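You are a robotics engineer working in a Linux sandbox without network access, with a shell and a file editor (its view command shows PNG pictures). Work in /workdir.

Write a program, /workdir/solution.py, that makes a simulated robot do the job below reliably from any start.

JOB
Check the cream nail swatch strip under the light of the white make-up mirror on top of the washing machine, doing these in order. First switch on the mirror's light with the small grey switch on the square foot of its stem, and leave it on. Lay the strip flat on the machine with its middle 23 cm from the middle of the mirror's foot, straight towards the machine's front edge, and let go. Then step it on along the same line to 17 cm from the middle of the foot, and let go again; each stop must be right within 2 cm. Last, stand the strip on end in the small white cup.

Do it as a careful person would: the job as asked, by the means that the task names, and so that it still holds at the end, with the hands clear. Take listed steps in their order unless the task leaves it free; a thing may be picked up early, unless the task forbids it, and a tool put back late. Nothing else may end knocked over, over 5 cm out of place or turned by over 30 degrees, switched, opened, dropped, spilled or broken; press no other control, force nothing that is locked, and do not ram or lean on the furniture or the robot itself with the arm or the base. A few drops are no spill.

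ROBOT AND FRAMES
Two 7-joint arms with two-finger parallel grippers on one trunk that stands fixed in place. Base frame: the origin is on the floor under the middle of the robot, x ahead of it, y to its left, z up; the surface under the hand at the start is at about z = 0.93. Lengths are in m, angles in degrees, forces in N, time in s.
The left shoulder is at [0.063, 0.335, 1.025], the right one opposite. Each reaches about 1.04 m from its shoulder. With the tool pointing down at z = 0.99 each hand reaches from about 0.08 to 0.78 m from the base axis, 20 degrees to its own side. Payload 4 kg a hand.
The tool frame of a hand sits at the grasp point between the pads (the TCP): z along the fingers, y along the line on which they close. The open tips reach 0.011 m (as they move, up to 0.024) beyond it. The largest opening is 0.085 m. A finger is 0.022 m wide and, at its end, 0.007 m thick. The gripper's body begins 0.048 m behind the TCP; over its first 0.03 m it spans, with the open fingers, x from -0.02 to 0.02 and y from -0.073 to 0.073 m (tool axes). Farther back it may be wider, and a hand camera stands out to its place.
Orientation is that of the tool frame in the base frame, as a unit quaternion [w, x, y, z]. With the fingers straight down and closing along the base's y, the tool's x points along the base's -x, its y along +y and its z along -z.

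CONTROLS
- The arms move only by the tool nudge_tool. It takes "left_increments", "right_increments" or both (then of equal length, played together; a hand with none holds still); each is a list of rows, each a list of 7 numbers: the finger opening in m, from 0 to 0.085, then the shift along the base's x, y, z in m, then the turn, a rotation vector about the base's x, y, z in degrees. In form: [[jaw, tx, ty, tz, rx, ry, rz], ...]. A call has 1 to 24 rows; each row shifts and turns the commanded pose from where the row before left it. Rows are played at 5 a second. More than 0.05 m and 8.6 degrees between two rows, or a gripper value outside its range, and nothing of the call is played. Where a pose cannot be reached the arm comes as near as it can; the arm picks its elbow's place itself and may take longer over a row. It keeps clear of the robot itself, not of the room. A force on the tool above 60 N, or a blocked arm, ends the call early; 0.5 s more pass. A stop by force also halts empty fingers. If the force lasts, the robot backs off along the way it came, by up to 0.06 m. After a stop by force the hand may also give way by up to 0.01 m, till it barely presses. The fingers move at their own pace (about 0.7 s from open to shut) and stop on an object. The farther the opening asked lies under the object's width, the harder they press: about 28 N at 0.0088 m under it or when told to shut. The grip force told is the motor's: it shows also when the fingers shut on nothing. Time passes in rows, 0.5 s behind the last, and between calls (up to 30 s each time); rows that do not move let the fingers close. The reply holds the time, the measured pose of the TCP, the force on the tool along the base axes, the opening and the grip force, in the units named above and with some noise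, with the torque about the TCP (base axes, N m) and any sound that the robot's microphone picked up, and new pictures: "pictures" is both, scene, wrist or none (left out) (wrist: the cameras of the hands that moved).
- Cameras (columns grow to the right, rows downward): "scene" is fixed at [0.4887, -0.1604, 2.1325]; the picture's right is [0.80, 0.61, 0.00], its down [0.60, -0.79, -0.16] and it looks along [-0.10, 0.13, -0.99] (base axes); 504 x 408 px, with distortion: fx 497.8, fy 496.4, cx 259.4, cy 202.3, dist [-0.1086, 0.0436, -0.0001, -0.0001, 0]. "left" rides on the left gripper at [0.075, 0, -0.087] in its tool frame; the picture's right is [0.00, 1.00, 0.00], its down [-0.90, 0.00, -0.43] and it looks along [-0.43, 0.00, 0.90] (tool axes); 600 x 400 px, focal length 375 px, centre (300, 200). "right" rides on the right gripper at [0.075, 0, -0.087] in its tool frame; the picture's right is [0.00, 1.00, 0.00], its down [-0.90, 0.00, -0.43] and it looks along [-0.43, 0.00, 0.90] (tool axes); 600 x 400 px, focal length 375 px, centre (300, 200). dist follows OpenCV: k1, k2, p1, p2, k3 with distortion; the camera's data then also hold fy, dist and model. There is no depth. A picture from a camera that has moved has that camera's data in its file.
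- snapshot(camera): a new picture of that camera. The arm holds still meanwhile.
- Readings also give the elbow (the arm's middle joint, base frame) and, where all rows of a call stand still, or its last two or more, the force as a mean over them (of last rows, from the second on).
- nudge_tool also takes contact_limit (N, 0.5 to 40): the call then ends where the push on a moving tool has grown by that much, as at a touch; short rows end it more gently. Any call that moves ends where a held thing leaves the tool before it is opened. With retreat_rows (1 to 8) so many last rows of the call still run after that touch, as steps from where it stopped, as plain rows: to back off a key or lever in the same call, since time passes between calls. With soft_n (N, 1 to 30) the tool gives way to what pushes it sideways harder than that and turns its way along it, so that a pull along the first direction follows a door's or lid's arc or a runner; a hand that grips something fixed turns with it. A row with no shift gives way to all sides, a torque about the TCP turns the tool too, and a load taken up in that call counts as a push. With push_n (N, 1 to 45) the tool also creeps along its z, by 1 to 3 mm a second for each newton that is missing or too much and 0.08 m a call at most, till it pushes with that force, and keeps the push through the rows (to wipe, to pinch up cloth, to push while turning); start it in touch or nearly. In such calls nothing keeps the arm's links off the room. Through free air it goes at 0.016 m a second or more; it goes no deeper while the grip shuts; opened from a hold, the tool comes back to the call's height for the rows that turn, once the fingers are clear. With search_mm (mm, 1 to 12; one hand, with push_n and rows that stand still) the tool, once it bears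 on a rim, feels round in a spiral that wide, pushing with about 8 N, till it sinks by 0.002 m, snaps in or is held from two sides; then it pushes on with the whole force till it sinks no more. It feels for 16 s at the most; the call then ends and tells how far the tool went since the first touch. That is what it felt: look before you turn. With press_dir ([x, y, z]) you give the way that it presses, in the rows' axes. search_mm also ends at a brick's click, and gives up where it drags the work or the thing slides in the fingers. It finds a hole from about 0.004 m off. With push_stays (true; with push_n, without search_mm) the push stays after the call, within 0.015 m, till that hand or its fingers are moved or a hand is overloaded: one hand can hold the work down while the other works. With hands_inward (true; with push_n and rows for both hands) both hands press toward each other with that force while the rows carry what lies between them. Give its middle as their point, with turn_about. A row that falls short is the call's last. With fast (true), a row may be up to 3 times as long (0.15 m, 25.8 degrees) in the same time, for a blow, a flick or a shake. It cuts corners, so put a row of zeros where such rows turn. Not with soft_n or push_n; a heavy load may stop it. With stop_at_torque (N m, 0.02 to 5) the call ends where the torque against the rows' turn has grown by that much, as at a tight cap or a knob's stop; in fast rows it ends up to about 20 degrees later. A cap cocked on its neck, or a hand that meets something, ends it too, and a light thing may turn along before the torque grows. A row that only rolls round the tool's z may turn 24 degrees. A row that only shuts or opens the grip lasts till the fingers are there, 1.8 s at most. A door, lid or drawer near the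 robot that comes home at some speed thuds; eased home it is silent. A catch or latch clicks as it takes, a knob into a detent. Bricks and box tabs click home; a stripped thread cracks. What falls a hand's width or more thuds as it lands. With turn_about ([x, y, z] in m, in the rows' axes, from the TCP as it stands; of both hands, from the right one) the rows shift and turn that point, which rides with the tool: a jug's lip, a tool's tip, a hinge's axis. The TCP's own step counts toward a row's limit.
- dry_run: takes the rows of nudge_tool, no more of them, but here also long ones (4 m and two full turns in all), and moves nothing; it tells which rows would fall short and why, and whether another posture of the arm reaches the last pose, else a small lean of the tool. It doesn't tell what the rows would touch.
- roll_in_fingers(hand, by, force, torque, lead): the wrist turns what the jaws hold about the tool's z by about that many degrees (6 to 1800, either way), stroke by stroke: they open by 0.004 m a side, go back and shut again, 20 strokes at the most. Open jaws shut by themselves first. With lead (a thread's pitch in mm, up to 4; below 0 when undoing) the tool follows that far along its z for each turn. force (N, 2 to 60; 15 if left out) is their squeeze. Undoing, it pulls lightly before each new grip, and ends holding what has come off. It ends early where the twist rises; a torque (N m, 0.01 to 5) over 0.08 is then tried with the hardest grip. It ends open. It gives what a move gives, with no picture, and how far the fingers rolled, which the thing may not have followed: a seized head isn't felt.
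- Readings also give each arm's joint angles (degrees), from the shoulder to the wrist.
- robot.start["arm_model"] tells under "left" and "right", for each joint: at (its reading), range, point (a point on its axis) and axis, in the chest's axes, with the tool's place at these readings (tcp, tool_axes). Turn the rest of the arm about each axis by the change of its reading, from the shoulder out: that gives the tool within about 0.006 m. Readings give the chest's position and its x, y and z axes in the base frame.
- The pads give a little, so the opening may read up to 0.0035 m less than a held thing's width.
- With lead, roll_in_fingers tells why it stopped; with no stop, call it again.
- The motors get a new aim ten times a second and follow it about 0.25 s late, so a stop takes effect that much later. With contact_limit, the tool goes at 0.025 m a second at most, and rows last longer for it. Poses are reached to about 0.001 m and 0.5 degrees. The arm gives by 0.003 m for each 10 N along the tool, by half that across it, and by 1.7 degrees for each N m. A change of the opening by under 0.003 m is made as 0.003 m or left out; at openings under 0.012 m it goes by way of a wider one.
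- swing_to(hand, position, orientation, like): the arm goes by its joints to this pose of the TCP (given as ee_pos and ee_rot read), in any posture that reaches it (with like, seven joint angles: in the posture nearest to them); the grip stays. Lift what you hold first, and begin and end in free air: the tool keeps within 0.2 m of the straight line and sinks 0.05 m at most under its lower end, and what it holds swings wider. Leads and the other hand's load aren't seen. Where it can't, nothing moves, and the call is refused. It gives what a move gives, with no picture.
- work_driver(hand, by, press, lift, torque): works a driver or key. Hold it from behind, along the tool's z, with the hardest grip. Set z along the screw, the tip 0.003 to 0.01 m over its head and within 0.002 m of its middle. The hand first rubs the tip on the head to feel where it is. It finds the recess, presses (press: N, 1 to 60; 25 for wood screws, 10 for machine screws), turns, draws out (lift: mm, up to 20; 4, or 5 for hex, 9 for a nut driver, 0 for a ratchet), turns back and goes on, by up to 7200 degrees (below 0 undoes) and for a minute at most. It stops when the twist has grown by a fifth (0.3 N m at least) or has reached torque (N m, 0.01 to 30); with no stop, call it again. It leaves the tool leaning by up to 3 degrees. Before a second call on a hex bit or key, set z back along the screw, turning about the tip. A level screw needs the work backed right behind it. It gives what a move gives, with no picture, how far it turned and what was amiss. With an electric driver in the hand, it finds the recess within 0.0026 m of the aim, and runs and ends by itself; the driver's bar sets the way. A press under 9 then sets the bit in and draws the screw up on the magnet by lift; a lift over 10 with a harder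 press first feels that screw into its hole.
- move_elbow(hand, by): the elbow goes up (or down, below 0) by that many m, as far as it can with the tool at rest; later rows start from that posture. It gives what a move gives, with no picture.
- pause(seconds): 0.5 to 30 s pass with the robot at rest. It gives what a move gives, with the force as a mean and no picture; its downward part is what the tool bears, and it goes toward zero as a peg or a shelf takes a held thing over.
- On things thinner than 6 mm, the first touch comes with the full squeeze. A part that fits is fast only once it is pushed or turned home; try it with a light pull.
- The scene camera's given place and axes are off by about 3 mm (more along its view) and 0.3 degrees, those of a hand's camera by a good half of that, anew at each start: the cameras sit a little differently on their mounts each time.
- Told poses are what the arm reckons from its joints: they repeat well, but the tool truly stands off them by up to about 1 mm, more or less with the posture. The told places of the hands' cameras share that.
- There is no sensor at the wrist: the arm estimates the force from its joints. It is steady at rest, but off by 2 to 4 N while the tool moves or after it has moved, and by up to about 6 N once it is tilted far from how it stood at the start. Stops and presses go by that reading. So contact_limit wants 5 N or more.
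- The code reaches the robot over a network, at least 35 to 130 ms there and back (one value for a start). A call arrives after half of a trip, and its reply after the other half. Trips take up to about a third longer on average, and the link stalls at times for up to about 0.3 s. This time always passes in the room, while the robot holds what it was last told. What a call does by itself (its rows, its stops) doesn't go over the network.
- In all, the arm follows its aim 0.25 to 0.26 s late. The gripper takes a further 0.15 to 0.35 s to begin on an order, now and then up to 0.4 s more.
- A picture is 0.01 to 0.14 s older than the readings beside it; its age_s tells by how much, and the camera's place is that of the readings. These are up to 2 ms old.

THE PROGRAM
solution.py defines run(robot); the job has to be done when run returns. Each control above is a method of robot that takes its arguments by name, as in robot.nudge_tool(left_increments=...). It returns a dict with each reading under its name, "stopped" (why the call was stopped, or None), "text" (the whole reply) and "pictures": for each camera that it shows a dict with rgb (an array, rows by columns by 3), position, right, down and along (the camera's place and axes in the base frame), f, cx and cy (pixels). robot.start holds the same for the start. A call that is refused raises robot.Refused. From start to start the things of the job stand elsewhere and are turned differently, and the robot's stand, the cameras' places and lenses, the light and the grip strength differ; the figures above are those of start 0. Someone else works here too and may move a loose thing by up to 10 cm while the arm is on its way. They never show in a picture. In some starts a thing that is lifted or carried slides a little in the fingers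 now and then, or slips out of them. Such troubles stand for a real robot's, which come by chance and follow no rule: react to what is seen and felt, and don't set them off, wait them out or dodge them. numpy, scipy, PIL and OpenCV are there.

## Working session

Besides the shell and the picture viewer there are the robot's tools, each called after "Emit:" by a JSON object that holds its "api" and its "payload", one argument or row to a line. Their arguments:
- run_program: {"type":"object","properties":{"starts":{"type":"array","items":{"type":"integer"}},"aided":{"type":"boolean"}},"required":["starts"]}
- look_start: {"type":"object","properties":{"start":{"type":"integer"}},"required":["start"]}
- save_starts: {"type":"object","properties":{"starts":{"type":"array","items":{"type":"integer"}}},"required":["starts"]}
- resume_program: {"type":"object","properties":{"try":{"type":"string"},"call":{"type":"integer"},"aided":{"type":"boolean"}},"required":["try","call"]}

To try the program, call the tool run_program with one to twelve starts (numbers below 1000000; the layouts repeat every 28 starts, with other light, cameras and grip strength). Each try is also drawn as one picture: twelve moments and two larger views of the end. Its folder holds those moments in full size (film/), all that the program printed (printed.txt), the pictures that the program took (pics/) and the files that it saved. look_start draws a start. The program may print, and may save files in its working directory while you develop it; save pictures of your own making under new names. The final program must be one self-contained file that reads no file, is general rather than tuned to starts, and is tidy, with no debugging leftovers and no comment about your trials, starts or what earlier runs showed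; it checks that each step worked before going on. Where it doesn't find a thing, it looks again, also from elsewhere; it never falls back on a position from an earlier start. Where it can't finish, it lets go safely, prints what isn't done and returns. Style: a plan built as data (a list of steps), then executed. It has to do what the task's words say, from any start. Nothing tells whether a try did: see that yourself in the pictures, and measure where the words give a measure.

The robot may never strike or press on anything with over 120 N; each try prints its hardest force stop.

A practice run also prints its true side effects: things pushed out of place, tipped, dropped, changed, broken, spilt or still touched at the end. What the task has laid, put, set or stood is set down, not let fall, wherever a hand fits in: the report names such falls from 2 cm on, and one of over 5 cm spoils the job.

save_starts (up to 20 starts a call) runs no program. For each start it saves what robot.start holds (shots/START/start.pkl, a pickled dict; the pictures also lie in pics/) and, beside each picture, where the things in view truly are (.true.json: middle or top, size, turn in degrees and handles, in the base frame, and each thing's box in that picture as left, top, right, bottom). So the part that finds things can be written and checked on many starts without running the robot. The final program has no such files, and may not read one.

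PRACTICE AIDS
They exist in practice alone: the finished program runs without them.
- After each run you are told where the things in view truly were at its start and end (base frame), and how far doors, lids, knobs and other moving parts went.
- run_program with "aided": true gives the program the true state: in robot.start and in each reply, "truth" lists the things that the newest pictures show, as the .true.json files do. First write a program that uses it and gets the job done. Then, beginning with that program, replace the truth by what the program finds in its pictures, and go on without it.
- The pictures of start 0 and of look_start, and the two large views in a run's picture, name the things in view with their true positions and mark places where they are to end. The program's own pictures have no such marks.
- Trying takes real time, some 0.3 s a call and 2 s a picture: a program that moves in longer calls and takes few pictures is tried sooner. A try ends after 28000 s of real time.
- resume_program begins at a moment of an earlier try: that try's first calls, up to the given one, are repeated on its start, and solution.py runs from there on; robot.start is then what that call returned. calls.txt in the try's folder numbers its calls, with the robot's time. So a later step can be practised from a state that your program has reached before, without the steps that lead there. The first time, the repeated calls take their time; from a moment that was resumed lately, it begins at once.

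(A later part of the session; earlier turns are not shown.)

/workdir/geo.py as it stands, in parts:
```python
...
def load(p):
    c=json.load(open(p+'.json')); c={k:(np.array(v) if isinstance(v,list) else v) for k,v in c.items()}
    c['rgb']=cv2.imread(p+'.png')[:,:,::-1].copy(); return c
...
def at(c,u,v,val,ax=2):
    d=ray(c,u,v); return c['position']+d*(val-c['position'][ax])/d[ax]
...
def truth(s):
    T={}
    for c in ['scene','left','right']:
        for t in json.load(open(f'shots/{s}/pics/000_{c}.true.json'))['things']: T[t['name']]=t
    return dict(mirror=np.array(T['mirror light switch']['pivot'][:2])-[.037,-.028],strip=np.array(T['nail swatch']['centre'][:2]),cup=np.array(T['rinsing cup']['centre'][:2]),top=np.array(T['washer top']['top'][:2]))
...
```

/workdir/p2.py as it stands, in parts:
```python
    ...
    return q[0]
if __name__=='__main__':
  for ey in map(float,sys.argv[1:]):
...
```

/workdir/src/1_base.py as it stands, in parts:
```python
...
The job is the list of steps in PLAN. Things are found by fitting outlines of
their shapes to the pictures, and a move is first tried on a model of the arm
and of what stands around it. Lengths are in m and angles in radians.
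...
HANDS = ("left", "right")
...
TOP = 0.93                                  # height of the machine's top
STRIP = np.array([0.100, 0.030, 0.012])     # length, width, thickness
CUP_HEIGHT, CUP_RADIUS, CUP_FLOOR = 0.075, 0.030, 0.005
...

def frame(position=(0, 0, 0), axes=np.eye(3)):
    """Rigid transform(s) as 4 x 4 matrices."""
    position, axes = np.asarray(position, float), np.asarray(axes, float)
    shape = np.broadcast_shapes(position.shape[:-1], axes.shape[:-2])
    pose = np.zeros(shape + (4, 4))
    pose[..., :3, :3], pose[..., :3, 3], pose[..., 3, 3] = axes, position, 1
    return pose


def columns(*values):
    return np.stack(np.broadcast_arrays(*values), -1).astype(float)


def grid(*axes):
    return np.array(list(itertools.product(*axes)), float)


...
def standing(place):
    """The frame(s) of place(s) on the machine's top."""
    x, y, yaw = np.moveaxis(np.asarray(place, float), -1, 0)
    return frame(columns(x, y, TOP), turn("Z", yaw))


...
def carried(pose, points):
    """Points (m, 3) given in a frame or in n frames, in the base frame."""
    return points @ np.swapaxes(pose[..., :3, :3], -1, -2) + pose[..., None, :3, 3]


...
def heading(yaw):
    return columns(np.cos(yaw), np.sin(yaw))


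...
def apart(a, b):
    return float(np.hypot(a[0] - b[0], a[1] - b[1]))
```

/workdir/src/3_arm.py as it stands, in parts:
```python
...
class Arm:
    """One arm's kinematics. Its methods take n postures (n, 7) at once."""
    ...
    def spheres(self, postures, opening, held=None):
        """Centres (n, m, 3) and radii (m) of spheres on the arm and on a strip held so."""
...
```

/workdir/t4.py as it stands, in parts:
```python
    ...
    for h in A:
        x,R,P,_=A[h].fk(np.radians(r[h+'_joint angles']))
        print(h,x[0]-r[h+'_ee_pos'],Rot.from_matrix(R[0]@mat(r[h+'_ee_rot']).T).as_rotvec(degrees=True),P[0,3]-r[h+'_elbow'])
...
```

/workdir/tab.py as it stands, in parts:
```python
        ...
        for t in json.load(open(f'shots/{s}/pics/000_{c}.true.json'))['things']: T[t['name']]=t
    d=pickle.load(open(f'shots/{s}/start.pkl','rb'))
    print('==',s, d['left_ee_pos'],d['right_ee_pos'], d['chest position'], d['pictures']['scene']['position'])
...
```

View /workdir/m1.png

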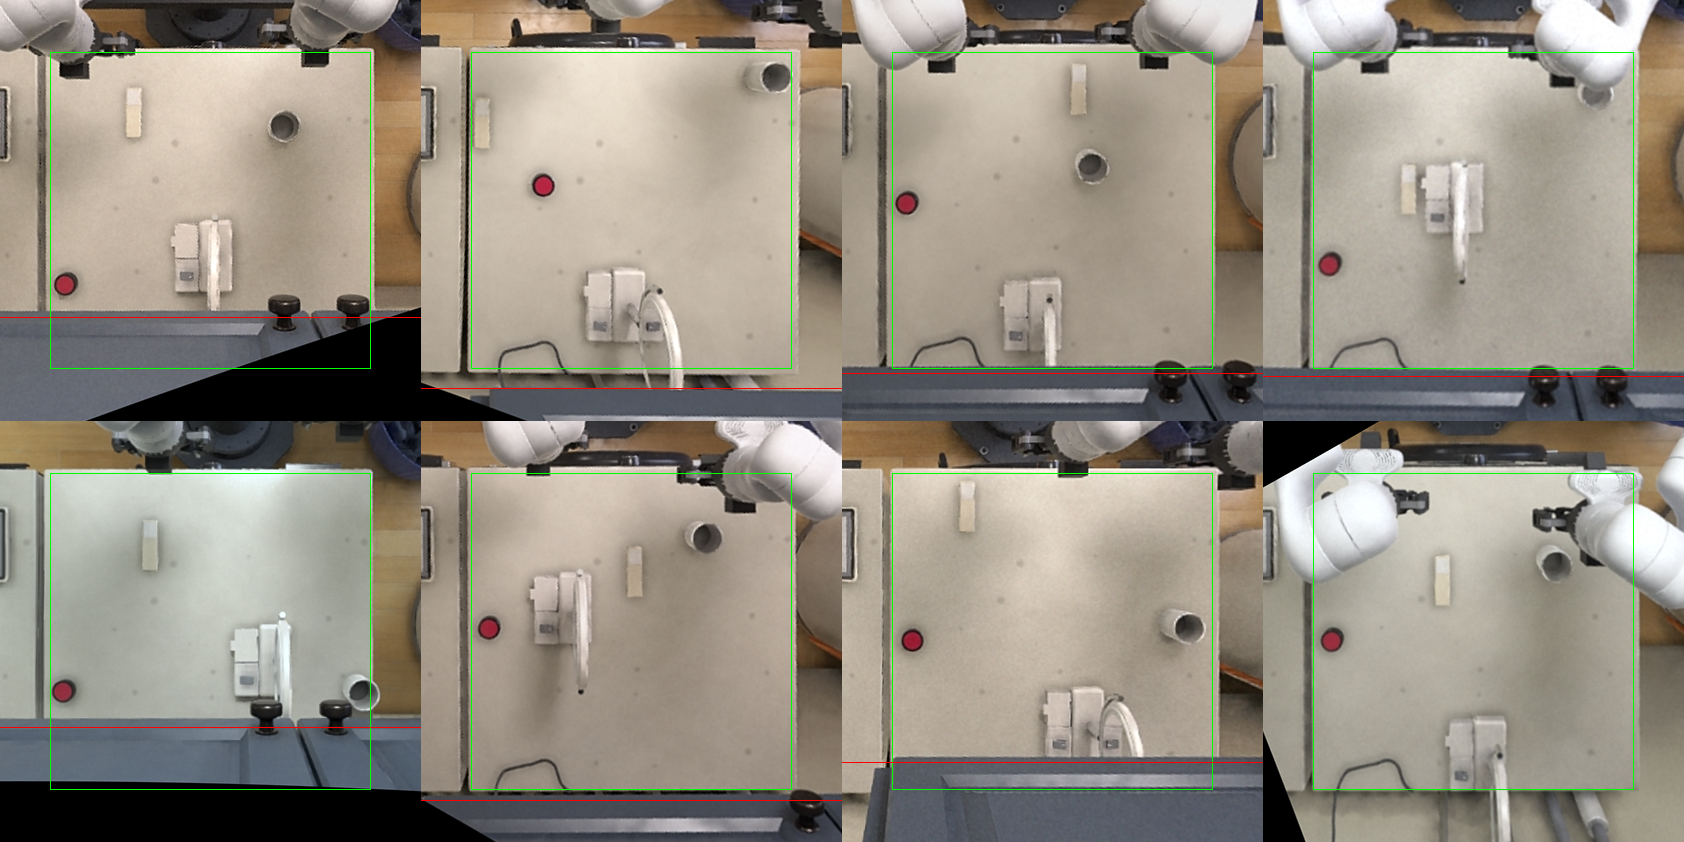

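```bash
cd /workdir; cat > src/2_see.py <<'E'
# -------------------------------------------------------------- perception

class View:
    """A picture as log brightness, yellowness and redness, with its camera."""

    def __init__(self, picture, offset=0.0):
        self.camera = picture
        self.eye = np.asarray(picture["position"], float) + offset
        self.axes = np.array([picture[k] for k in ("right", "down", "along")], float)
        rgb = cv2.GaussianBlur(np.asarray(picture["rgb"], np.float32), (0, 0), 0.7)
        red, green, blue = np.moveaxis(np.log(rgb + 6), -1, 0)
        self.light = (red + green + blue) / 3
        self.yellow = (red + green) / 2 - blue
        self.red = red - green
        self.clear = np.ones(self.light.shape, np.float32)

    def project(self, points):
        camera = self.camera
        x, y, depth = np.moveaxis((points - self.eye) @ self.axes.T, -1, 0)
        ahead = np.maximum(depth, 1e-3)
        x, y = x / ahead, y / ahead
        if "dist" in camera:
            k1, k2, p1, p2, k3 = camera["dist"]
            r = np.minimum(x * x + y * y, 1.0)
            gain = 1 + r * (k1 + r * (k2 + r * k3))
            x, y = (x * gain + 2 * p1 * x * y + p2 * (r + 2 * x * x),
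                    y * gain + 2 * p2 * x * y + p1 * (r + 2 * y * y))
        return (camera["cx"] + camera["f"] * x - 0.5,
                camera["cy"] + camera.get("fy", camera["f"]) * y - 0.5, depth)

    def sample(self, points, *layers):
        """The layers' values at the points, then whether the points can be seen."""
        u, v = (np.float32(np.clip(a, -9, 9999)).reshape(-1, a.shape[-1])
                for a in self.project(points)[:2])
        values = [cv2.remap(layer, u, v, cv2.INTER_LINEAR, borderMode=cv2.BORDER_REPLICATE)
                  for layer in layers]
        values.append(cv2.remap(self.clear, u, v, cv2.INTER_LINEAR) > 0.99)
        return [a.reshape(points.shape[:-1]) for a in values]

    def colour(self, pose, points):
        """Median light, yellowness and redness at a frame's points in sight, or NaN."""
        *layers, seen = self.sample(carried(pose, points), self.light, self.yellow, self.red)
        if seen.sum() < 5:
            return np.full(3, np.nan)
        return np.array([np.median(layer[seen]) for layer in layers])

    def hide_spheres(self, centres, radii):
        for u, v, depth, radius in zip(*self.project(centres), radii):
            if depth > radius + 0.01 and abs(u) + abs(v) < 3000:
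                size = self.camera["f"] * radius / depth
                cv2.circle(self.clear, (round(u), round(v)), int(size + 1), 0, -1)

    def hide_hull(self, points):
        u, v, depth = self.project(points)
        corners = np.clip(np.c_[u, v][depth > 0.01], -5000, 5000)
        if len(corners) > 2:
            cv2.fillConvexPoly(self.clear, cv2.convexHull(np.int32(corners)), 0)


def outline(corners, height, weight=1.0, closed=True, near_side=False, spacing=0.004):
    """Points along a level path that has its lighter side on the left.

    A row holds a point, the way to the lighter side, a weight, and whether the
    point only shows when the camera is on its darker side.
    """
    corners = np.array(corners, float)
    rows = []
    for a, b in zip(corners, np.roll(corners, -1, 0) if closed else corners[1:]):
        length = np.linalg.norm(b - a)
        count = max(1, round(length / spacing))
        along = (b - a) / length
        rows += [[*(a + (b - a) * (k + 0.5) / count), height, -along[1], along[0], 0,
                  weight * length / count, near_side] for k in range(count)]
    return np.array(rows)


def rectangle(x0, x1, y0, y1):
    return [(x0, y0), (x1, y0), (x1, y1), (x0, y1)]


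def circle(radius, count=32):
    return radius * heading(np.arange(count) * 2 * np.pi / count)


def ring(radius, height):
    return columns(*circle(radius).T, height)


def patch(x0, x1, y0, y1, height):
    return grid(np.linspace(x0, x1, 7), np.linspace(y0, y1, 5), [height])


def box_edges(length, width, height):
    corners = rectangle(-length / 2, length / 2, -width / 2, width / 2)
    return np.vstack([outline(corners, height), outline(corners, 0.0, 0.5, near_side=True)])


def looks_cream(view, pose, height=STRIP[2], width=STRIP[1]):
    """A good part of the face is yellower than the top beside it."""
    sides = [view.colour(pose, patch(-0.04, 0.04, s * 0.034, s * 0.042, 0)) for s in (-1, 1)]
    face = [view.colour(pose, patch(x, x + 0.025, -width / 4, width / 4, height))
            for x in (-0.04, -0.0125, 0.015)]
    sides, face = (np.array([v for v in values if np.isfinite(v[0])]) for values in (sides, face))
    if not len(sides) or not len(face):
        return False
    light, yellow, red = face[np.argmax(face[:, 1])] - sides[np.argmax(sides[:, 0])]
    return light > -0.2 and 0.012 < yellow < 0.15 and red < 0.08


def looks_like_mirror(view, pose):
    """The rocker is a grey spot on the white foot."""
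    rocker = view.colour(pose, patch(0.033, 0.041, -0.038, -0.022, 0.029))
    lid = view.colour(pose, patch(-0.05, -0.01, -0.045, -0.02, 0.027))
    return not (rocker[0] - lid[0] > -0.15 or rocker[0] - lid[0] < -1.6 or lid[1] > 0.3)


def looks_like_cup(view, pose):
    """A grey inside within a light rim."""
    inside, rim = (view.colour(pose, ring(radius, CUP_HEIGHT)) for radius in (0.016, 0.029))
    return 0.08 < rim[0] - inside[0] < 1.6 and rim[0] > 4.3 and inside[2] < 0.15


def looks_red(view, pose):
    return view.colour(pose, ring(0.008, 0.018))[2] > 0.4


def looks_white(view, pose):
    return view.colour(pose, patch(0.03, 0.3, -0.28, 0.28, 0))[1] < 0.35


# edges: outline rows; yaws: the turns to try; cell: how finely to search; least: the
# lowest fits believed, of the whole outline and of its weakest side; test: a colour check.
Shape = namedtuple("Shape", "edges yaws cell least test")

SHAPES = {
    "machine": Shape(outline([(0.4, 0.325), (0, 0.325), (0, -0.325), (0.4, -0.325)], 0.0,
                             closed=False, spacing=0.01),
                     np.radians(np.arange(-30, 31, 1.5)), 0.005, (0.4, 0.1), looks_white),
    "mirror": Shape(np.vstack([
        outline(rectangle(0.030, 0.044, -0.042, -0.016)[::-1], 0.029, 2.5),
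        outline([(-0.062, -0.052), (-0.040, -0.052), (-0.040, -0.060), (-0.020, -0.060),
                 (-0.020, -0.052), (0.002, -0.052), (0.002, -0.008), (-0.062, -0.008)], 0.027),
        outline([(0.004, -0.052), (0.065, -0.052), (0.065, -0.009)], 0.020, 0.6, closed=False),
        outline(rectangle(-0.064, 0.064, -0.004, 0.059), 0.021, 0.5),
    ]), np.radians(np.arange(-180, 180, 5)), 0.002, (0.3, 0.1), looks_like_mirror),
    "strip": Shape(box_edges(*STRIP), np.radians(np.arange(-90, 90, 5)), 0.002,
                   (0.35, 0.1), looks_cream),
    "cup": Shape(outline(circle(0.0266)[::-1], CUP_HEIGHT), np.zeros(1), 0.002,
                 (0.6, 0.3), looks_like_cup),
    "pot": Shape(outline(circle(0.022)[::-1], 0.018), np.zeros(1), 0.002, (0.4, 0.0), looks_red),
}

Sighting = namedtuple("Sighting", "place fit weakest seen")


def edge_scores(view, edges, poses, reach):
    """For each pose and outline point: how well it lies on an edge (to 1), its weight,
    and whether it is in sight."""
    points = carried(poses, edges[:, :3])
    across = edges[:, 3:6] @ np.swapaxes(poses[:, :3, :3], 1, 2)
    lighter, seen_lighter = view.sample(points + reach * across, view.light)
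    darker, seen_darker = view.sample(points - reach * across, view.light)
    sight = points - view.eye
    facing = (sight * across).sum(-1) > 0.1 * np.linalg.norm(sight, axis=-1)
    weight = edges[:, 6] * (facing | (edges[:, 7] == 0))
    step = lighter - darker
    return (step / (0.06 + np.abs(step)), weight / weight.sum(1, keepdims=True),
            seen_lighter & seen_darker)


def settle(view, shape, guess):
    """Climb from a guessed place to the one where the outline fits best."""
    guess = np.array(guess, float)
    pixel = np.linalg.norm(standing(guess)[:3, 3] - view.eye) / view.camera["f"]
    spin = shape.cell / np.abs(shape.edges[:, :2]).max() if len(shape.yaws) > 1 else 0
    moves = grid(*[(0, -s, s) if s else (0,) for s in (shape.cell, shape.cell, spin)])
    for scale in (1.0, 0.5, 0.25, 0.1):
        reach = max(1.3 * pixel, shape.cell * scale)
        for _ in range(8):
            trials = guess + scale * moves
            score, weight, seen = edge_scores(view, shape.edges, standing(trials), reach)
            fit = (score * weight * seen).sum(1) / np.maximum((weight * seen).sum(1), 0.6)
            best = np.argmax(fit)
            guess = trials[best]
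            if best == 0:
                break
    score, weight, seen = score[best], weight[best], seen[best]
    side = np.rint(np.arctan2(shape.edges[:, 4], shape.edges[:, 3]) * 2 / np.pi) % 4
    sides = [np.average(score[seen], weights=(weight * (side == k))[seen]) for k in range(4)
             if weight[seen & (side == k)].sum() > 0.4 * weight[side == k].sum()]
    return Sighting(guess, fit[best], min(sides, default=0.0), weight[seen].sum())


def likely_places(view, shape, bounds, count=8):
    """Places within (x0, x1, y0, y1) where the outline correlates best with the picture."""
    edges = shape.edges[shape.edges[:, 7] == 0]
    border = np.hypot(edges[:, 0], edges[:, 1]).max() + 0.01
    xs, ys = (np.arange(low - border, high + border, shape.cell) for low, high in (bounds[:2], bounds[2:]))
    light, seen = view.sample(columns(xs[:, None], ys, TOP + np.median(edges[:, 2])), view.light)
    slope = (ndimage.gaussian_filter(light, 1.1, (1, 0))
             + 1j * ndimage.gaussian_filter(light, 1.1, (0, 1)))
    slope *= ndimage.binary_erosion(seen, iterations=2) / (0.015 + np.abs(slope))
    size = [fft.next_fast_len(n) for n in slope.shape]
    spectrum = fft.fft2(slope.astype(np.complex64), size)
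    fits = []
    for spin in np.exp(1j * shape.yaws):
        spots = (edges[:, 0] + 1j * edges[:, 1]) * spin / shape.cell
        kernel = np.zeros(size, np.complex64)
        np.add.at(kernel, (np.rint(spots.real).astype(int), np.rint(spots.imag).astype(int)),
                  (edges[:, 3] + 1j * edges[:, 4]) * spin * edges[:, 6])
        fits.append(fft.ifft2(spectrum * fft.fft2(kernel).conj()).real[:len(xs), :len(ys)])
    fit, yaw = np.max(fits, 0), shape.yaws[np.argmax(fits, 0)]
    inside = ((xs >= bounds[0]) & (xs <= bounds[1]))[:, None] & (ys >= bounds[2]) & (ys <= bounds[3])
    peaks = np.argwhere((fit == ndimage.maximum_filter(fit, 9)) & inside & (fit > 0))
    peaks = sorted(peaks, key=lambda p: -fit[p[0], p[1]])[:count]
    return [(xs[i], ys[j], yaw[i, j]) for i, j in peaks]


def sightings(view, name, bounds):
    """The believable sightings of a thing within bounds, the best first."""
    shape = SHAPES[name]
    found = [settle(view, shape, place) for place in likely_places(view, shape, bounds)]
    found = [s for s in found if s.seen > 0.5 and s.fit > shape.least[0]
             and s.weakest > shape.least[1] and shape.test(view, standing(s.place))]
    return sorted(found, key=lambda s: -s.fit - s.weakest / 2)


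E
cat src/1_base.py src/2_see.py src/3_arm.py src/4_plan.py > lib.py
cat > e1.py <<'E'
import sys,pickle,time
from lib import *
from geo import truth
np.set_printoptions(precision=1,suppress=True,linewidth=170)
def views(s):
    st=pickle.load(open(f'shots/{s}/start.pkl','rb')); out={}
    for k,p in st['pictures'].items():
        v=View(p); x=truth(s)['top'][0]+.05
        for h in HANDS:
            c,r=Arm(st,h).spheres(np.radians([st[h+'_joint angles']]),.085); v.hide_spheres(c[0],r+.002)
        if k=='scene': v.hide_hull(grid([x,x+.3],np.linspace(-1,1,21),[1.45,1.6]))
        out[k]=v
    return out
if __name__=='__main__':
  for s in range(int(sys.argv[1]),int(sys.argv[2])):
    T=truth(s); V=views(s); T['machine']=T['top']-[.323,0]
    for k,v in V.items():
        if k!='scene': continue
        line=f'{s:2d} {k:5s}'
        for n,sh in SHAPES.items():
            if n=='pot': line+=f' | pot {[np.round(x.fit,2) for x in sightings(v,n,(.28,1.05,-.42,.42))]}'; continue
            B=(.15,.6,-.28,.28) if n=='machine' else (T['machine'][0],T['machine'][0]+.65,T['top'][1]-.42,T['top'][1]+.33)
            S=[settle(v,sh,p) for p in likely_places(v,sh,B)]
            ok=[x for x in S if apart(x.place,T[n])<.02]; bad=[x for x in S if apart(x.place,T[n])>=.02 and x.seen>.5 and sh.test(v,standing(x.place))]
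            b=max(ok,key=lambda x:x.fit,default=None); f=max(bad,key=lambda x:x.fit+x.weakest/2,default=None)
            line+=f' | {n[:3]} '+(f'{b.fit:.2f}/{b.weakest:.2f} s{b.seen:.1f} {int(sh.test(v,standing(b.place)))} {(b.place[:2]-T[n])*1000} {(np.degrees(b.place[2])+90)%180-90:.1f}' if b else '--')
            if f: line+=f' F {f.fit:.2f}/{f.weakest:.2f}'
        print(line.replace('np.float64',''),flush=True)
E
export OMP_NUM_THREADS=1; time (python e1.py 0 20 > o1.txt & python e1.py 20 40 > o2.txt; wait); cat o1.txt o2.txt
```

```text
 0 scene | mac 0.75/0.68 s0.6 1 [-6.   8.5] -0.2 F 0.66/0.57 | mir 0.64/0.55 s1.0 1 [-2.2  9.3] 1.1 F 0.39/0.20 | str 0.76/0.74 s0.8 1 [-3.2  7.6] 0.1 | cup 0.90/0.87 s1.0 1 [-2.7  7.2] 0.0 F 0.50/0.20 | pot [(0.92)]
 1 scene | mac 0.83/0.79 s0.7 1 [-1.  1.] 0.1 F 0.70/0.56 | mir 0.72/0.62 s1.0 1 [1.6 2.1] 1.5 F 0.38/0.31 | str 0.73/0.63 s1.0 1 [2.  0.8] -0.8 F 0.52/-0.05 | cup 0.90/0.86 s1.0 1 [0.3 0. ] 0.0 F 0.57/0.34 | pot [(0.93)]
 2 scene | mac 0.76/0.66 s0.8 1 [-3.5  5.5] -0.2 F 0.42/0.31 | mir 0.63/0.45 s1.0 1 [-1.7  7.3] 0.6 F 0.39/0.23 | str 0.76/0.66 s1.0 1 [-0.2  5.1] -0.3 | cup 0.91/0.89 s1.0 1 [-1.   4.5] 0.0 F 0.56/0.47 | pot [(0.93)]
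 3 scene | mac 0.77/0.65 s1.0 1 [0.2 7.2] -0.5 F 0.60/0.47 | mir 0.60/0.56 s1.0 1 [3.3 4.6] 0.4 F 0.36/0.27 | str 0.72/0.66 s1.0 1 [0.8 4.6] -0.2 | cup 0.92/0.90 s1.0 1 [4.3 6.8] 0.0 F 0.69/0.54 | pot [(0.94)]
 4 scene | mac 0.86/0.76 s0.9 1 [-6.8  3.5] 0.0 F 0.60/0.36 | mir 0.61/0.54 s0.8 1 [-7.4  6.3] 1.1 F 0.40/0.31 | str 0.74/0.62 s1.0 1 [-3.2  5. ] 0.3 | cup 0.87/0.79 s1.0 1 [-6.8  4. ] 0.0 F 0.72/0.42 | pot [(0.93)]
 5 scene | mac 0.76/0.53 s0.8 1 [-0.8  6.5] 0.0 F 0.69/0.54 | mir 0.63/0.55 s1.0 1 [-0.2  7.3] 1.1 F 0.36/0.32 | str 0.75/0.71 s1.0 1 [-0.2  7.8] -0.3 F 0.55/0.16 | cup 0.88/0.85 s0.7 1 [-0.2  5.8] 0.0 F 0.49/0.29 | pot [(0.91)]
 6 scene | mac 0.86/0.83 s0.7 1 [-13.5  -1.5] 0.1 F 0.77/0.80 | mir 0.67/0.58 s1.0 1 [-9.2  1.5] 0.4 F 0.39/0.26 | str 0.69/0.67 s0.9 1 [-9.5  1.1] 0.0 | cup 0.89/0.84 s0.8 1 [-10.3  -1.2] 0.0 F 0.53/0.32 | pot [(0.93)]
 7 scene | mac 0.87/0.84 s0.6 1 [-6.8 -1. ] -0.4 F 0.65/0.84 | mir 0.67/0.56 s1.0 1 [-5.3 -1.5] 0.4 F 0.39/0.26 | str -- F 0.54/0.06 | cup 0.84/0.80 s1.0 1 [-6.3 -4.8] 0.0 F 0.70/0.59 | pot [(0.92)]
 8 scene | mac 0.77/0.81 s0.5 1 [-11.  -4.] -0.3 F 0.70/0.81 | mir 0.66/0.57 s1.0 1 [-8.  -2.9] 0.6 F 0.43/0.25 | str 0.72/0.63 s1.0 1 [-7.5 -4.2] -0.6 | cup 0.88/0.83 s1.0 1 [-8.2 -5. ] 0.0 | pot [(0.93)]
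 9 scene | mac 0.86/0.81 s0.7 1 [-3.5 -4.8] 0.3 F 0.61/0.50 | mir 0.61/0.53 s1.0 1 [-0.6 -3.7] -0.3 F 0.44/0.32 | str 0.68/0.61 s1.0 1 [ 1.3 -3.4] -0.3 F 0.57/0.35 | cup -- F 0.52/0.37 | pot [(0.92)]
10 scene | mac 0.85/0.81 s0.9 1 [1.7 8. ] 0.3 F 0.75/0.80 | mir 0.66/0.50 s1.0 1 [ 3.5 10.3] 1.1 F 0.41/0.33 | str 0.72/0.68 s1.0 1 [5.6 7.3] 0.3 F 0.54/-0.06 | cup 0.85/0.73 s1.0 1 [0.8 8.7] 0.0 F 0.62/0.43 | pot [(0.92)]
11 scene | mac 0.64/0.39 s0.9 1 [-3.3  5.5] -0.4 F 0.60/0.21 | mir 0.58/0.46 s1.0 1 [1.8 6. ] 1.7 F 0.35/0.32 | str 0.71/0.55 s1.0 1 [2.  2.6] 0.0 F 0.42/0.01 | cup 0.90/0.85 s1.0 1 [1.  4.2] 0.0 F 0.43/0.36 | pot [(0.94)]
12 scene | mac 0.76/0.67 s0.6 1 [-0.3  8.5] -0.3 F 0.54/0.70 | mir 0.71/0.58 s1.0 1 [1.3 6.8] 1.1 F 0.38/0.27 | str 0.74/0.65 s1.0 1 [1.8 5. ] 0.0 | cup 0.87/0.82 s1.0 1 [-0.8  5.4] 0.0 F 0.54/0.45 | pot [(0.92)]
13 scene | mac 0.79/0.84 s0.5 1 [-3.8  6.2] -1.4 F 0.72/0.84 | mir 0.73/0.70 s1.0 1 [-3.8  1.3] -0.1 F 0.42/0.20 | str 0.71/0.52 s1.0 1 [-2.4  0.1] 0.0 | cup -- F 0.62/0.49 | pot [(0.92)]
14 scene | mac 0.79/0.62 s0.7 1 [-12.3  10.5] -0.1 F 0.68/0.60 | mir 0.60/0.28 s1.0 1 [-10.9  11.1] 0.6 F 0.36/0.29 | str 0.69/0.53 s1.0 1 [-9.9 10.6] -1.1 | cup 0.88/0.83 s1.0 1 [-11.5   6.7] 0.0 F 0.52/0.40 | pot [(0.93)]
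15 scene | mac 0.87/0.83 s0.7 1 [-5.3  3.5] 0.1 F 0.74/0.83 | mir 0.69/0.53 s1.0 1 [-3.9  6. ] 1.1 F 0.37/0.29 | str 0.77/0.67 s1.0 1 [-3.   4.6] 0.0 | cup 0.87/0.80 s1.0 1 [-6.   3.3] 0.0 F 0.60/0.45 | pot [(0.94)]
16 scene | mac 0.76/0.67 s0.9 1 [-2.8 -2. ] 0.1 F 0.51/0.45 | mir 0.69/0.53 s1.0 1 [ 1.8 -1.5] 0.7 F 0.47/0.31 | str 0.72/0.51 s1.0 1 [ 2.3 -2.5] -0.3 | cup 0.82/0.80 s0.8 1 [-0.7 -2.5] 0.0 F 0.44/0.14 | pot [(0.92)]
17 scene | mac 0.72/0.66 s0.6 1 [-4.8  4.2] 0.4 F 0.41/0.19 | mir 0.62/0.48 s1.0 1 [-0.5  8.8] 0.9 F 0.51/0.40 | str 0.79/0.72 s1.0 1 [-1.3  5.3] 0.2 F 0.55/-0.02 | cup 0.90/0.87 s1.0 1 [-1.  6.] 0.0 F 0.57/0.38 | pot [(0.92)]
18 scene | mac 0.57/0.84 s0.4 1 [-4.3  5. ] -1.2 F 0.50/0.10 | mir 0.65/0.53 s1.0 1 [-1.   0.3] 1.3 F 0.41/0.26 | str 0.74/0.65 s1.0 1 [ 0.3 -2.4] 0.0 | cup 0.82/0.76 s1.0 1 [-0.2 -0.8] 0.0 F 0.63/0.47 | pot [(0.92)]
19 scene | mac 0.56/-0.08 s0.6 1 [-5.3 -0. ] -0.0 F 0.36/0.38 | mir 0.69/0.56 s1.0 1 [0.5 6.3] 0.6 F 0.41/0.30 | str 0.75/0.67 s1.0 1 [-0.5  6.3] 0.3 F 0.53/0.03 | cup 0.85/0.71 s1.0 1 [-1.8  7.2] 0.0 F 0.44/0.39 | pot [(0.93)]
20 scene | mac 0.88/0.86 s0.6 1 [-7.  -3.3] 0.5 F 0.71/0.77 | mir 0.70/0.62 s1.0 1 [-2.   1.5] 0.4 F 0.47/0.33 | str 0.70/0.58 s1.0 1 [-2.2  0.3] -0.8 F 0.52/0.05 | cup 0.91/0.88 s1.0 1 [-3.2 -1.8] 0.0 F 0.48/0.34 | pot [(0.93)]
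21 scene | mac 0.83/0.74 s0.7 1 [-1. -7.] 0.0 F 0.62/0.53 | mir 0.54/0.28 s1.0 1 [ 3.3 -4.4] 0.2 F 0.40/0.27 | str -- | cup 0.83/0.71 s1.0 1 [ 2.5 -5.7] 0.0 F 0.48/0.22 | pot [(0.93)]
22 scene | mac 0.85/0.85 s0.6 1 [1.5 8.5] -0.4 F 0.74/0.70 | mir 0.62/0.54 s1.0 1 [2.3 4.6] 0.7 F 0.39/0.20 | str -- F 0.56/0.07 | cup 0.84/0.73 s1.0 1 [0.2 3.8] 0.0 F 0.38/0.13 | pot [(0.92)]
23 scene | mac 0.86/0.83 s0.6 1 [-6.5  2.5] 0.0 F 0.50/0.05 | mir 0.68/0.61 s1.0 1 [-5.4  4.1] 0.9 F 0.42/0.34 | str 0.70/0.59 s1.0 1 [-2.9  3.6] -0.3 F 0.61/0.46 | cup 0.88/0.84 s0.9 1 [-3.5  3.3] 0.0 F 0.68/0.62 | pot [(0.92)]
24 scene | mac 0.70/0.48 s0.8 1 [-7.8  0.2] 0.6 F 0.44/0.19 | mir 0.70/0.59 s1.0 1 [-1.4  3.5] 0.8 F 0.39/0.23 | str 0.71/0.58 s1.0 1 [-0.2  1.8] -0.2 F 0.55/0.06 | cup 0.86/0.79 s0.9 1 [-2.2 -0.2] 0.0 F 0.48/0.42 | pot [(0.92)]
25 scene | mac 0.80/0.68 s0.8 1 [-2.8  4.7] -0.3 F 0.58/0.65 | mir 0.58/0.44 s0.6 1 [-5.2  6.5] 3.2 F 0.39/0.29 | str 0.71/0.57 s1.0 1 [1.  4.5] -0.6 F 0.55/0.16 | cup 0.90/0.83 s1.0 1 [0.  3.5] 0.0 F 0.33/-0.17 | pot [(0.94), (0.51)]
26 scene | mac 0.90/0.87 s0.9 1 [-1.5 -0.3] 0.0 F 0.74/0.59 | mir 0.68/0.60 s1.0 1 [-3.4 -1.4] -0.2 F 0.39/0.30 | str 0.70/0.59 s1.0 1 [-0.2 -0.2] 1.1 F 0.54/-0.17 | cup 0.87/0.83 s1.0 1 [-1.3 -3. ] 0.0 F 0.47/0.32 | pot [(0.93)]
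27 scene | mac 0.58/0.90 s0.4 1 [-5.8 -5.3] 1.0 F 0.34/0.50 | mir 0.63/0.44 s1.0 1 [-6.4  5. ] 1.5 F 0.39/0.29 | str 0.71/0.59 s1.0 1 [-2.4  2.6] 0.2 F 0.39/-0.05 | cup 0.86/0.75 s0.9 1 [-4.   1.2] 0.0 F 0.55/0.40 | pot [(0.92)]
28 scene | mac 0.54/0.93 s0.4 1 [-2.8 -9. ] -0.4 F 0.39/0.48 | mir 0.61/0.55 s1.0 1 [ 3.8 -9.7] 0.0 F 0.43/0.33 | str 0.69/0.56 s1.0 1 [ 1.6 -9.2] -1.1 | cup 0.89/0.86 s0.8 1 [ 1.8 -7.3] 0.0 F 0.64/0.53 | pot [(0.55)]
29 scene | mac 0.86/0.84 s0.6 1 [-3.   5.5] 0.1 F 0.71/0.85 | mir 0.59/0.34 s1.0 1 [-1.9  8.5] 0.6 F 0.54/0.26 | str 0.77/0.75 s0.7 1 [-1.5  6.6] 1.0 | cup 0.89/0.83 s1.0 1 [-1.7  4.7] 0.0 F 0.43/0.19 | pot [(0.92)]
30 scene | mac 0.83/0.76 s0.7 1 [-4.8 -1.5] -0.3 F 0.60/0.48 | mir 0.65/0.43 s1.0 1 [-2.  -0.4] 0.7 F 0.39/0.24 | str 0.74/0.62 s1.0 1 [-2.9 -1.7] 0.2 F 0.49/0.08 | cup -- F 0.49/0.28 | pot [(0.92)]
31 scene | mac 0.87/0.84 s0.9 1 [-8.5 -3.5] -0.1 F 0.62/0.49 | mir 0.54/0.38 s1.0 1 [-8.7 -2.4] 1.1 F 0.45/0.29 | str 0.73/0.64 s1.0 1 [-7.  -2.5] 1.1 F 0.55/-0.04 | cup 0.91/0.87 s0.9 1 [-5.3 -4.3] 0.0 F 0.52/0.41 | pot [(0.94)]
32 scene | mac 0.84/0.80 s0.8 1 [-8.5 -1.5] -0.2 F 0.71/0.74 | mir 0.55/0.29 s1.0 1 [-6.  -0.9] 0.7 F 0.39/0.25 | str 0.76/0.66 s1.0 1 [-5.9 -2.2] 0.6 F 0.50/-0.13 | cup 0.85/0.74 s1.0 1 [-7.3 -2.6] 0.0 F 0.50/0.31 | pot [(0.92)]
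33 scene | mac 0.69/0.47 s0.7 1 [0.2 3.5] -0.4 F 0.50/0.29 | mir 0.63/0.51 s1.0 1 [1.8 4.3] 0.4 F 0.41/0.27 | str 0.78/0.73 s1.0 1 [1.1 2.8] -0.5 | cup 0.89/0.87 s0.6 1 [2.  2.3] 0.0 F 0.59/0.49 | pot [(0.93)]
34 scene | mac 0.82/0.76 s0.6 1 [-9.8 -5.8] 0.1 F 0.70/0.71 | mir 0.69/0.60 s1.0 1 [-5.5 -2.9] 0.6 F 0.37/0.19 | str 0.74/0.71 s0.8 1 [-8.2 -3.9] -0.7 | cup -- F 0.48/0.22 | pot [(0.92)]
35 scene | mac 0.87/0.85 s0.6 1 [-4.8 12.7] -0.4 F 0.69/0.54 | mir 0.46/0.29 s1.0 1 [-6.2  7.8] -1.8 F 0.41/0.27 | str 0.58/0.51 s0.9 1 [-2.7  9.8] -1.0 | cup 0.85/0.79 s1.0 1 [-2.8  8. ] 0.0 F 0.54/0.34 | pot [(0.92)]
36 scene | mac -- F 0.35/0.57 | mir 0.65/0.50 s1.0 1 [-5.2 -2.9] 0.4 F 0.39/0.25 | str 0.71/0.60 s0.9 1 [-2.9 -2.7] 0.0 F 0.60/0.38 | cup 0.85/0.76 s1.0 1 [-5.7 -2. ] 0.0 F 0.73/0.44 | pot []
37 scene | mac 0.88/0.85 s0.7 1 [ 0.2 -4. ] -0.3 F 0.75/0.70 | mir 0.63/0.41 s0.8 1 [-1.  -4.4] 1.1 F 0.38/0.20 | str 0.74/0.65 s1.0 1 [ 3.2 -4.4] -0.6 F 0.41/0.14 | cup 0.88/0.80 s1.0 1 [ 2.  -5.8] 0.0 F 0.62/0.52 | pot [(0.93)]
38 scene | mac 0.88/0.86 s0.7 1 [-10.3   2.7] 0.0 F 0.70/0.61 | mir 0.65/0.52 s1.0 1 [-8.9  4.5] 0.9 F 0.41/0.32 | str 0.70/0.60 s1.0 1 [-5.9  4.1] 0.0 F 0.59/0.42 | cup 0.83/0.70 s1.0 1 [-9.5  2.7] 0.0 F 0.69/0.55 | pot [(0.92)]
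39 scene | mac 0.73/0.57 s0.9 1 [-6.   0.5] -0.0 F 0.64/0.27 | mir 0.59/0.41 s1.0 1 [-0.9  2. ] -1.1 F 0.37/0.19 | str 0.71/0.69 s0.8 1 [-4.2 -1.7] 0.0 | cup 0.88/0.82 s1.0 1 [-4.2  0.6] 0.0 F 0.42/0.23 | pot [(0.93)]
real	0m19.860s
user	0m32.987s
sys	0m4.027s
```

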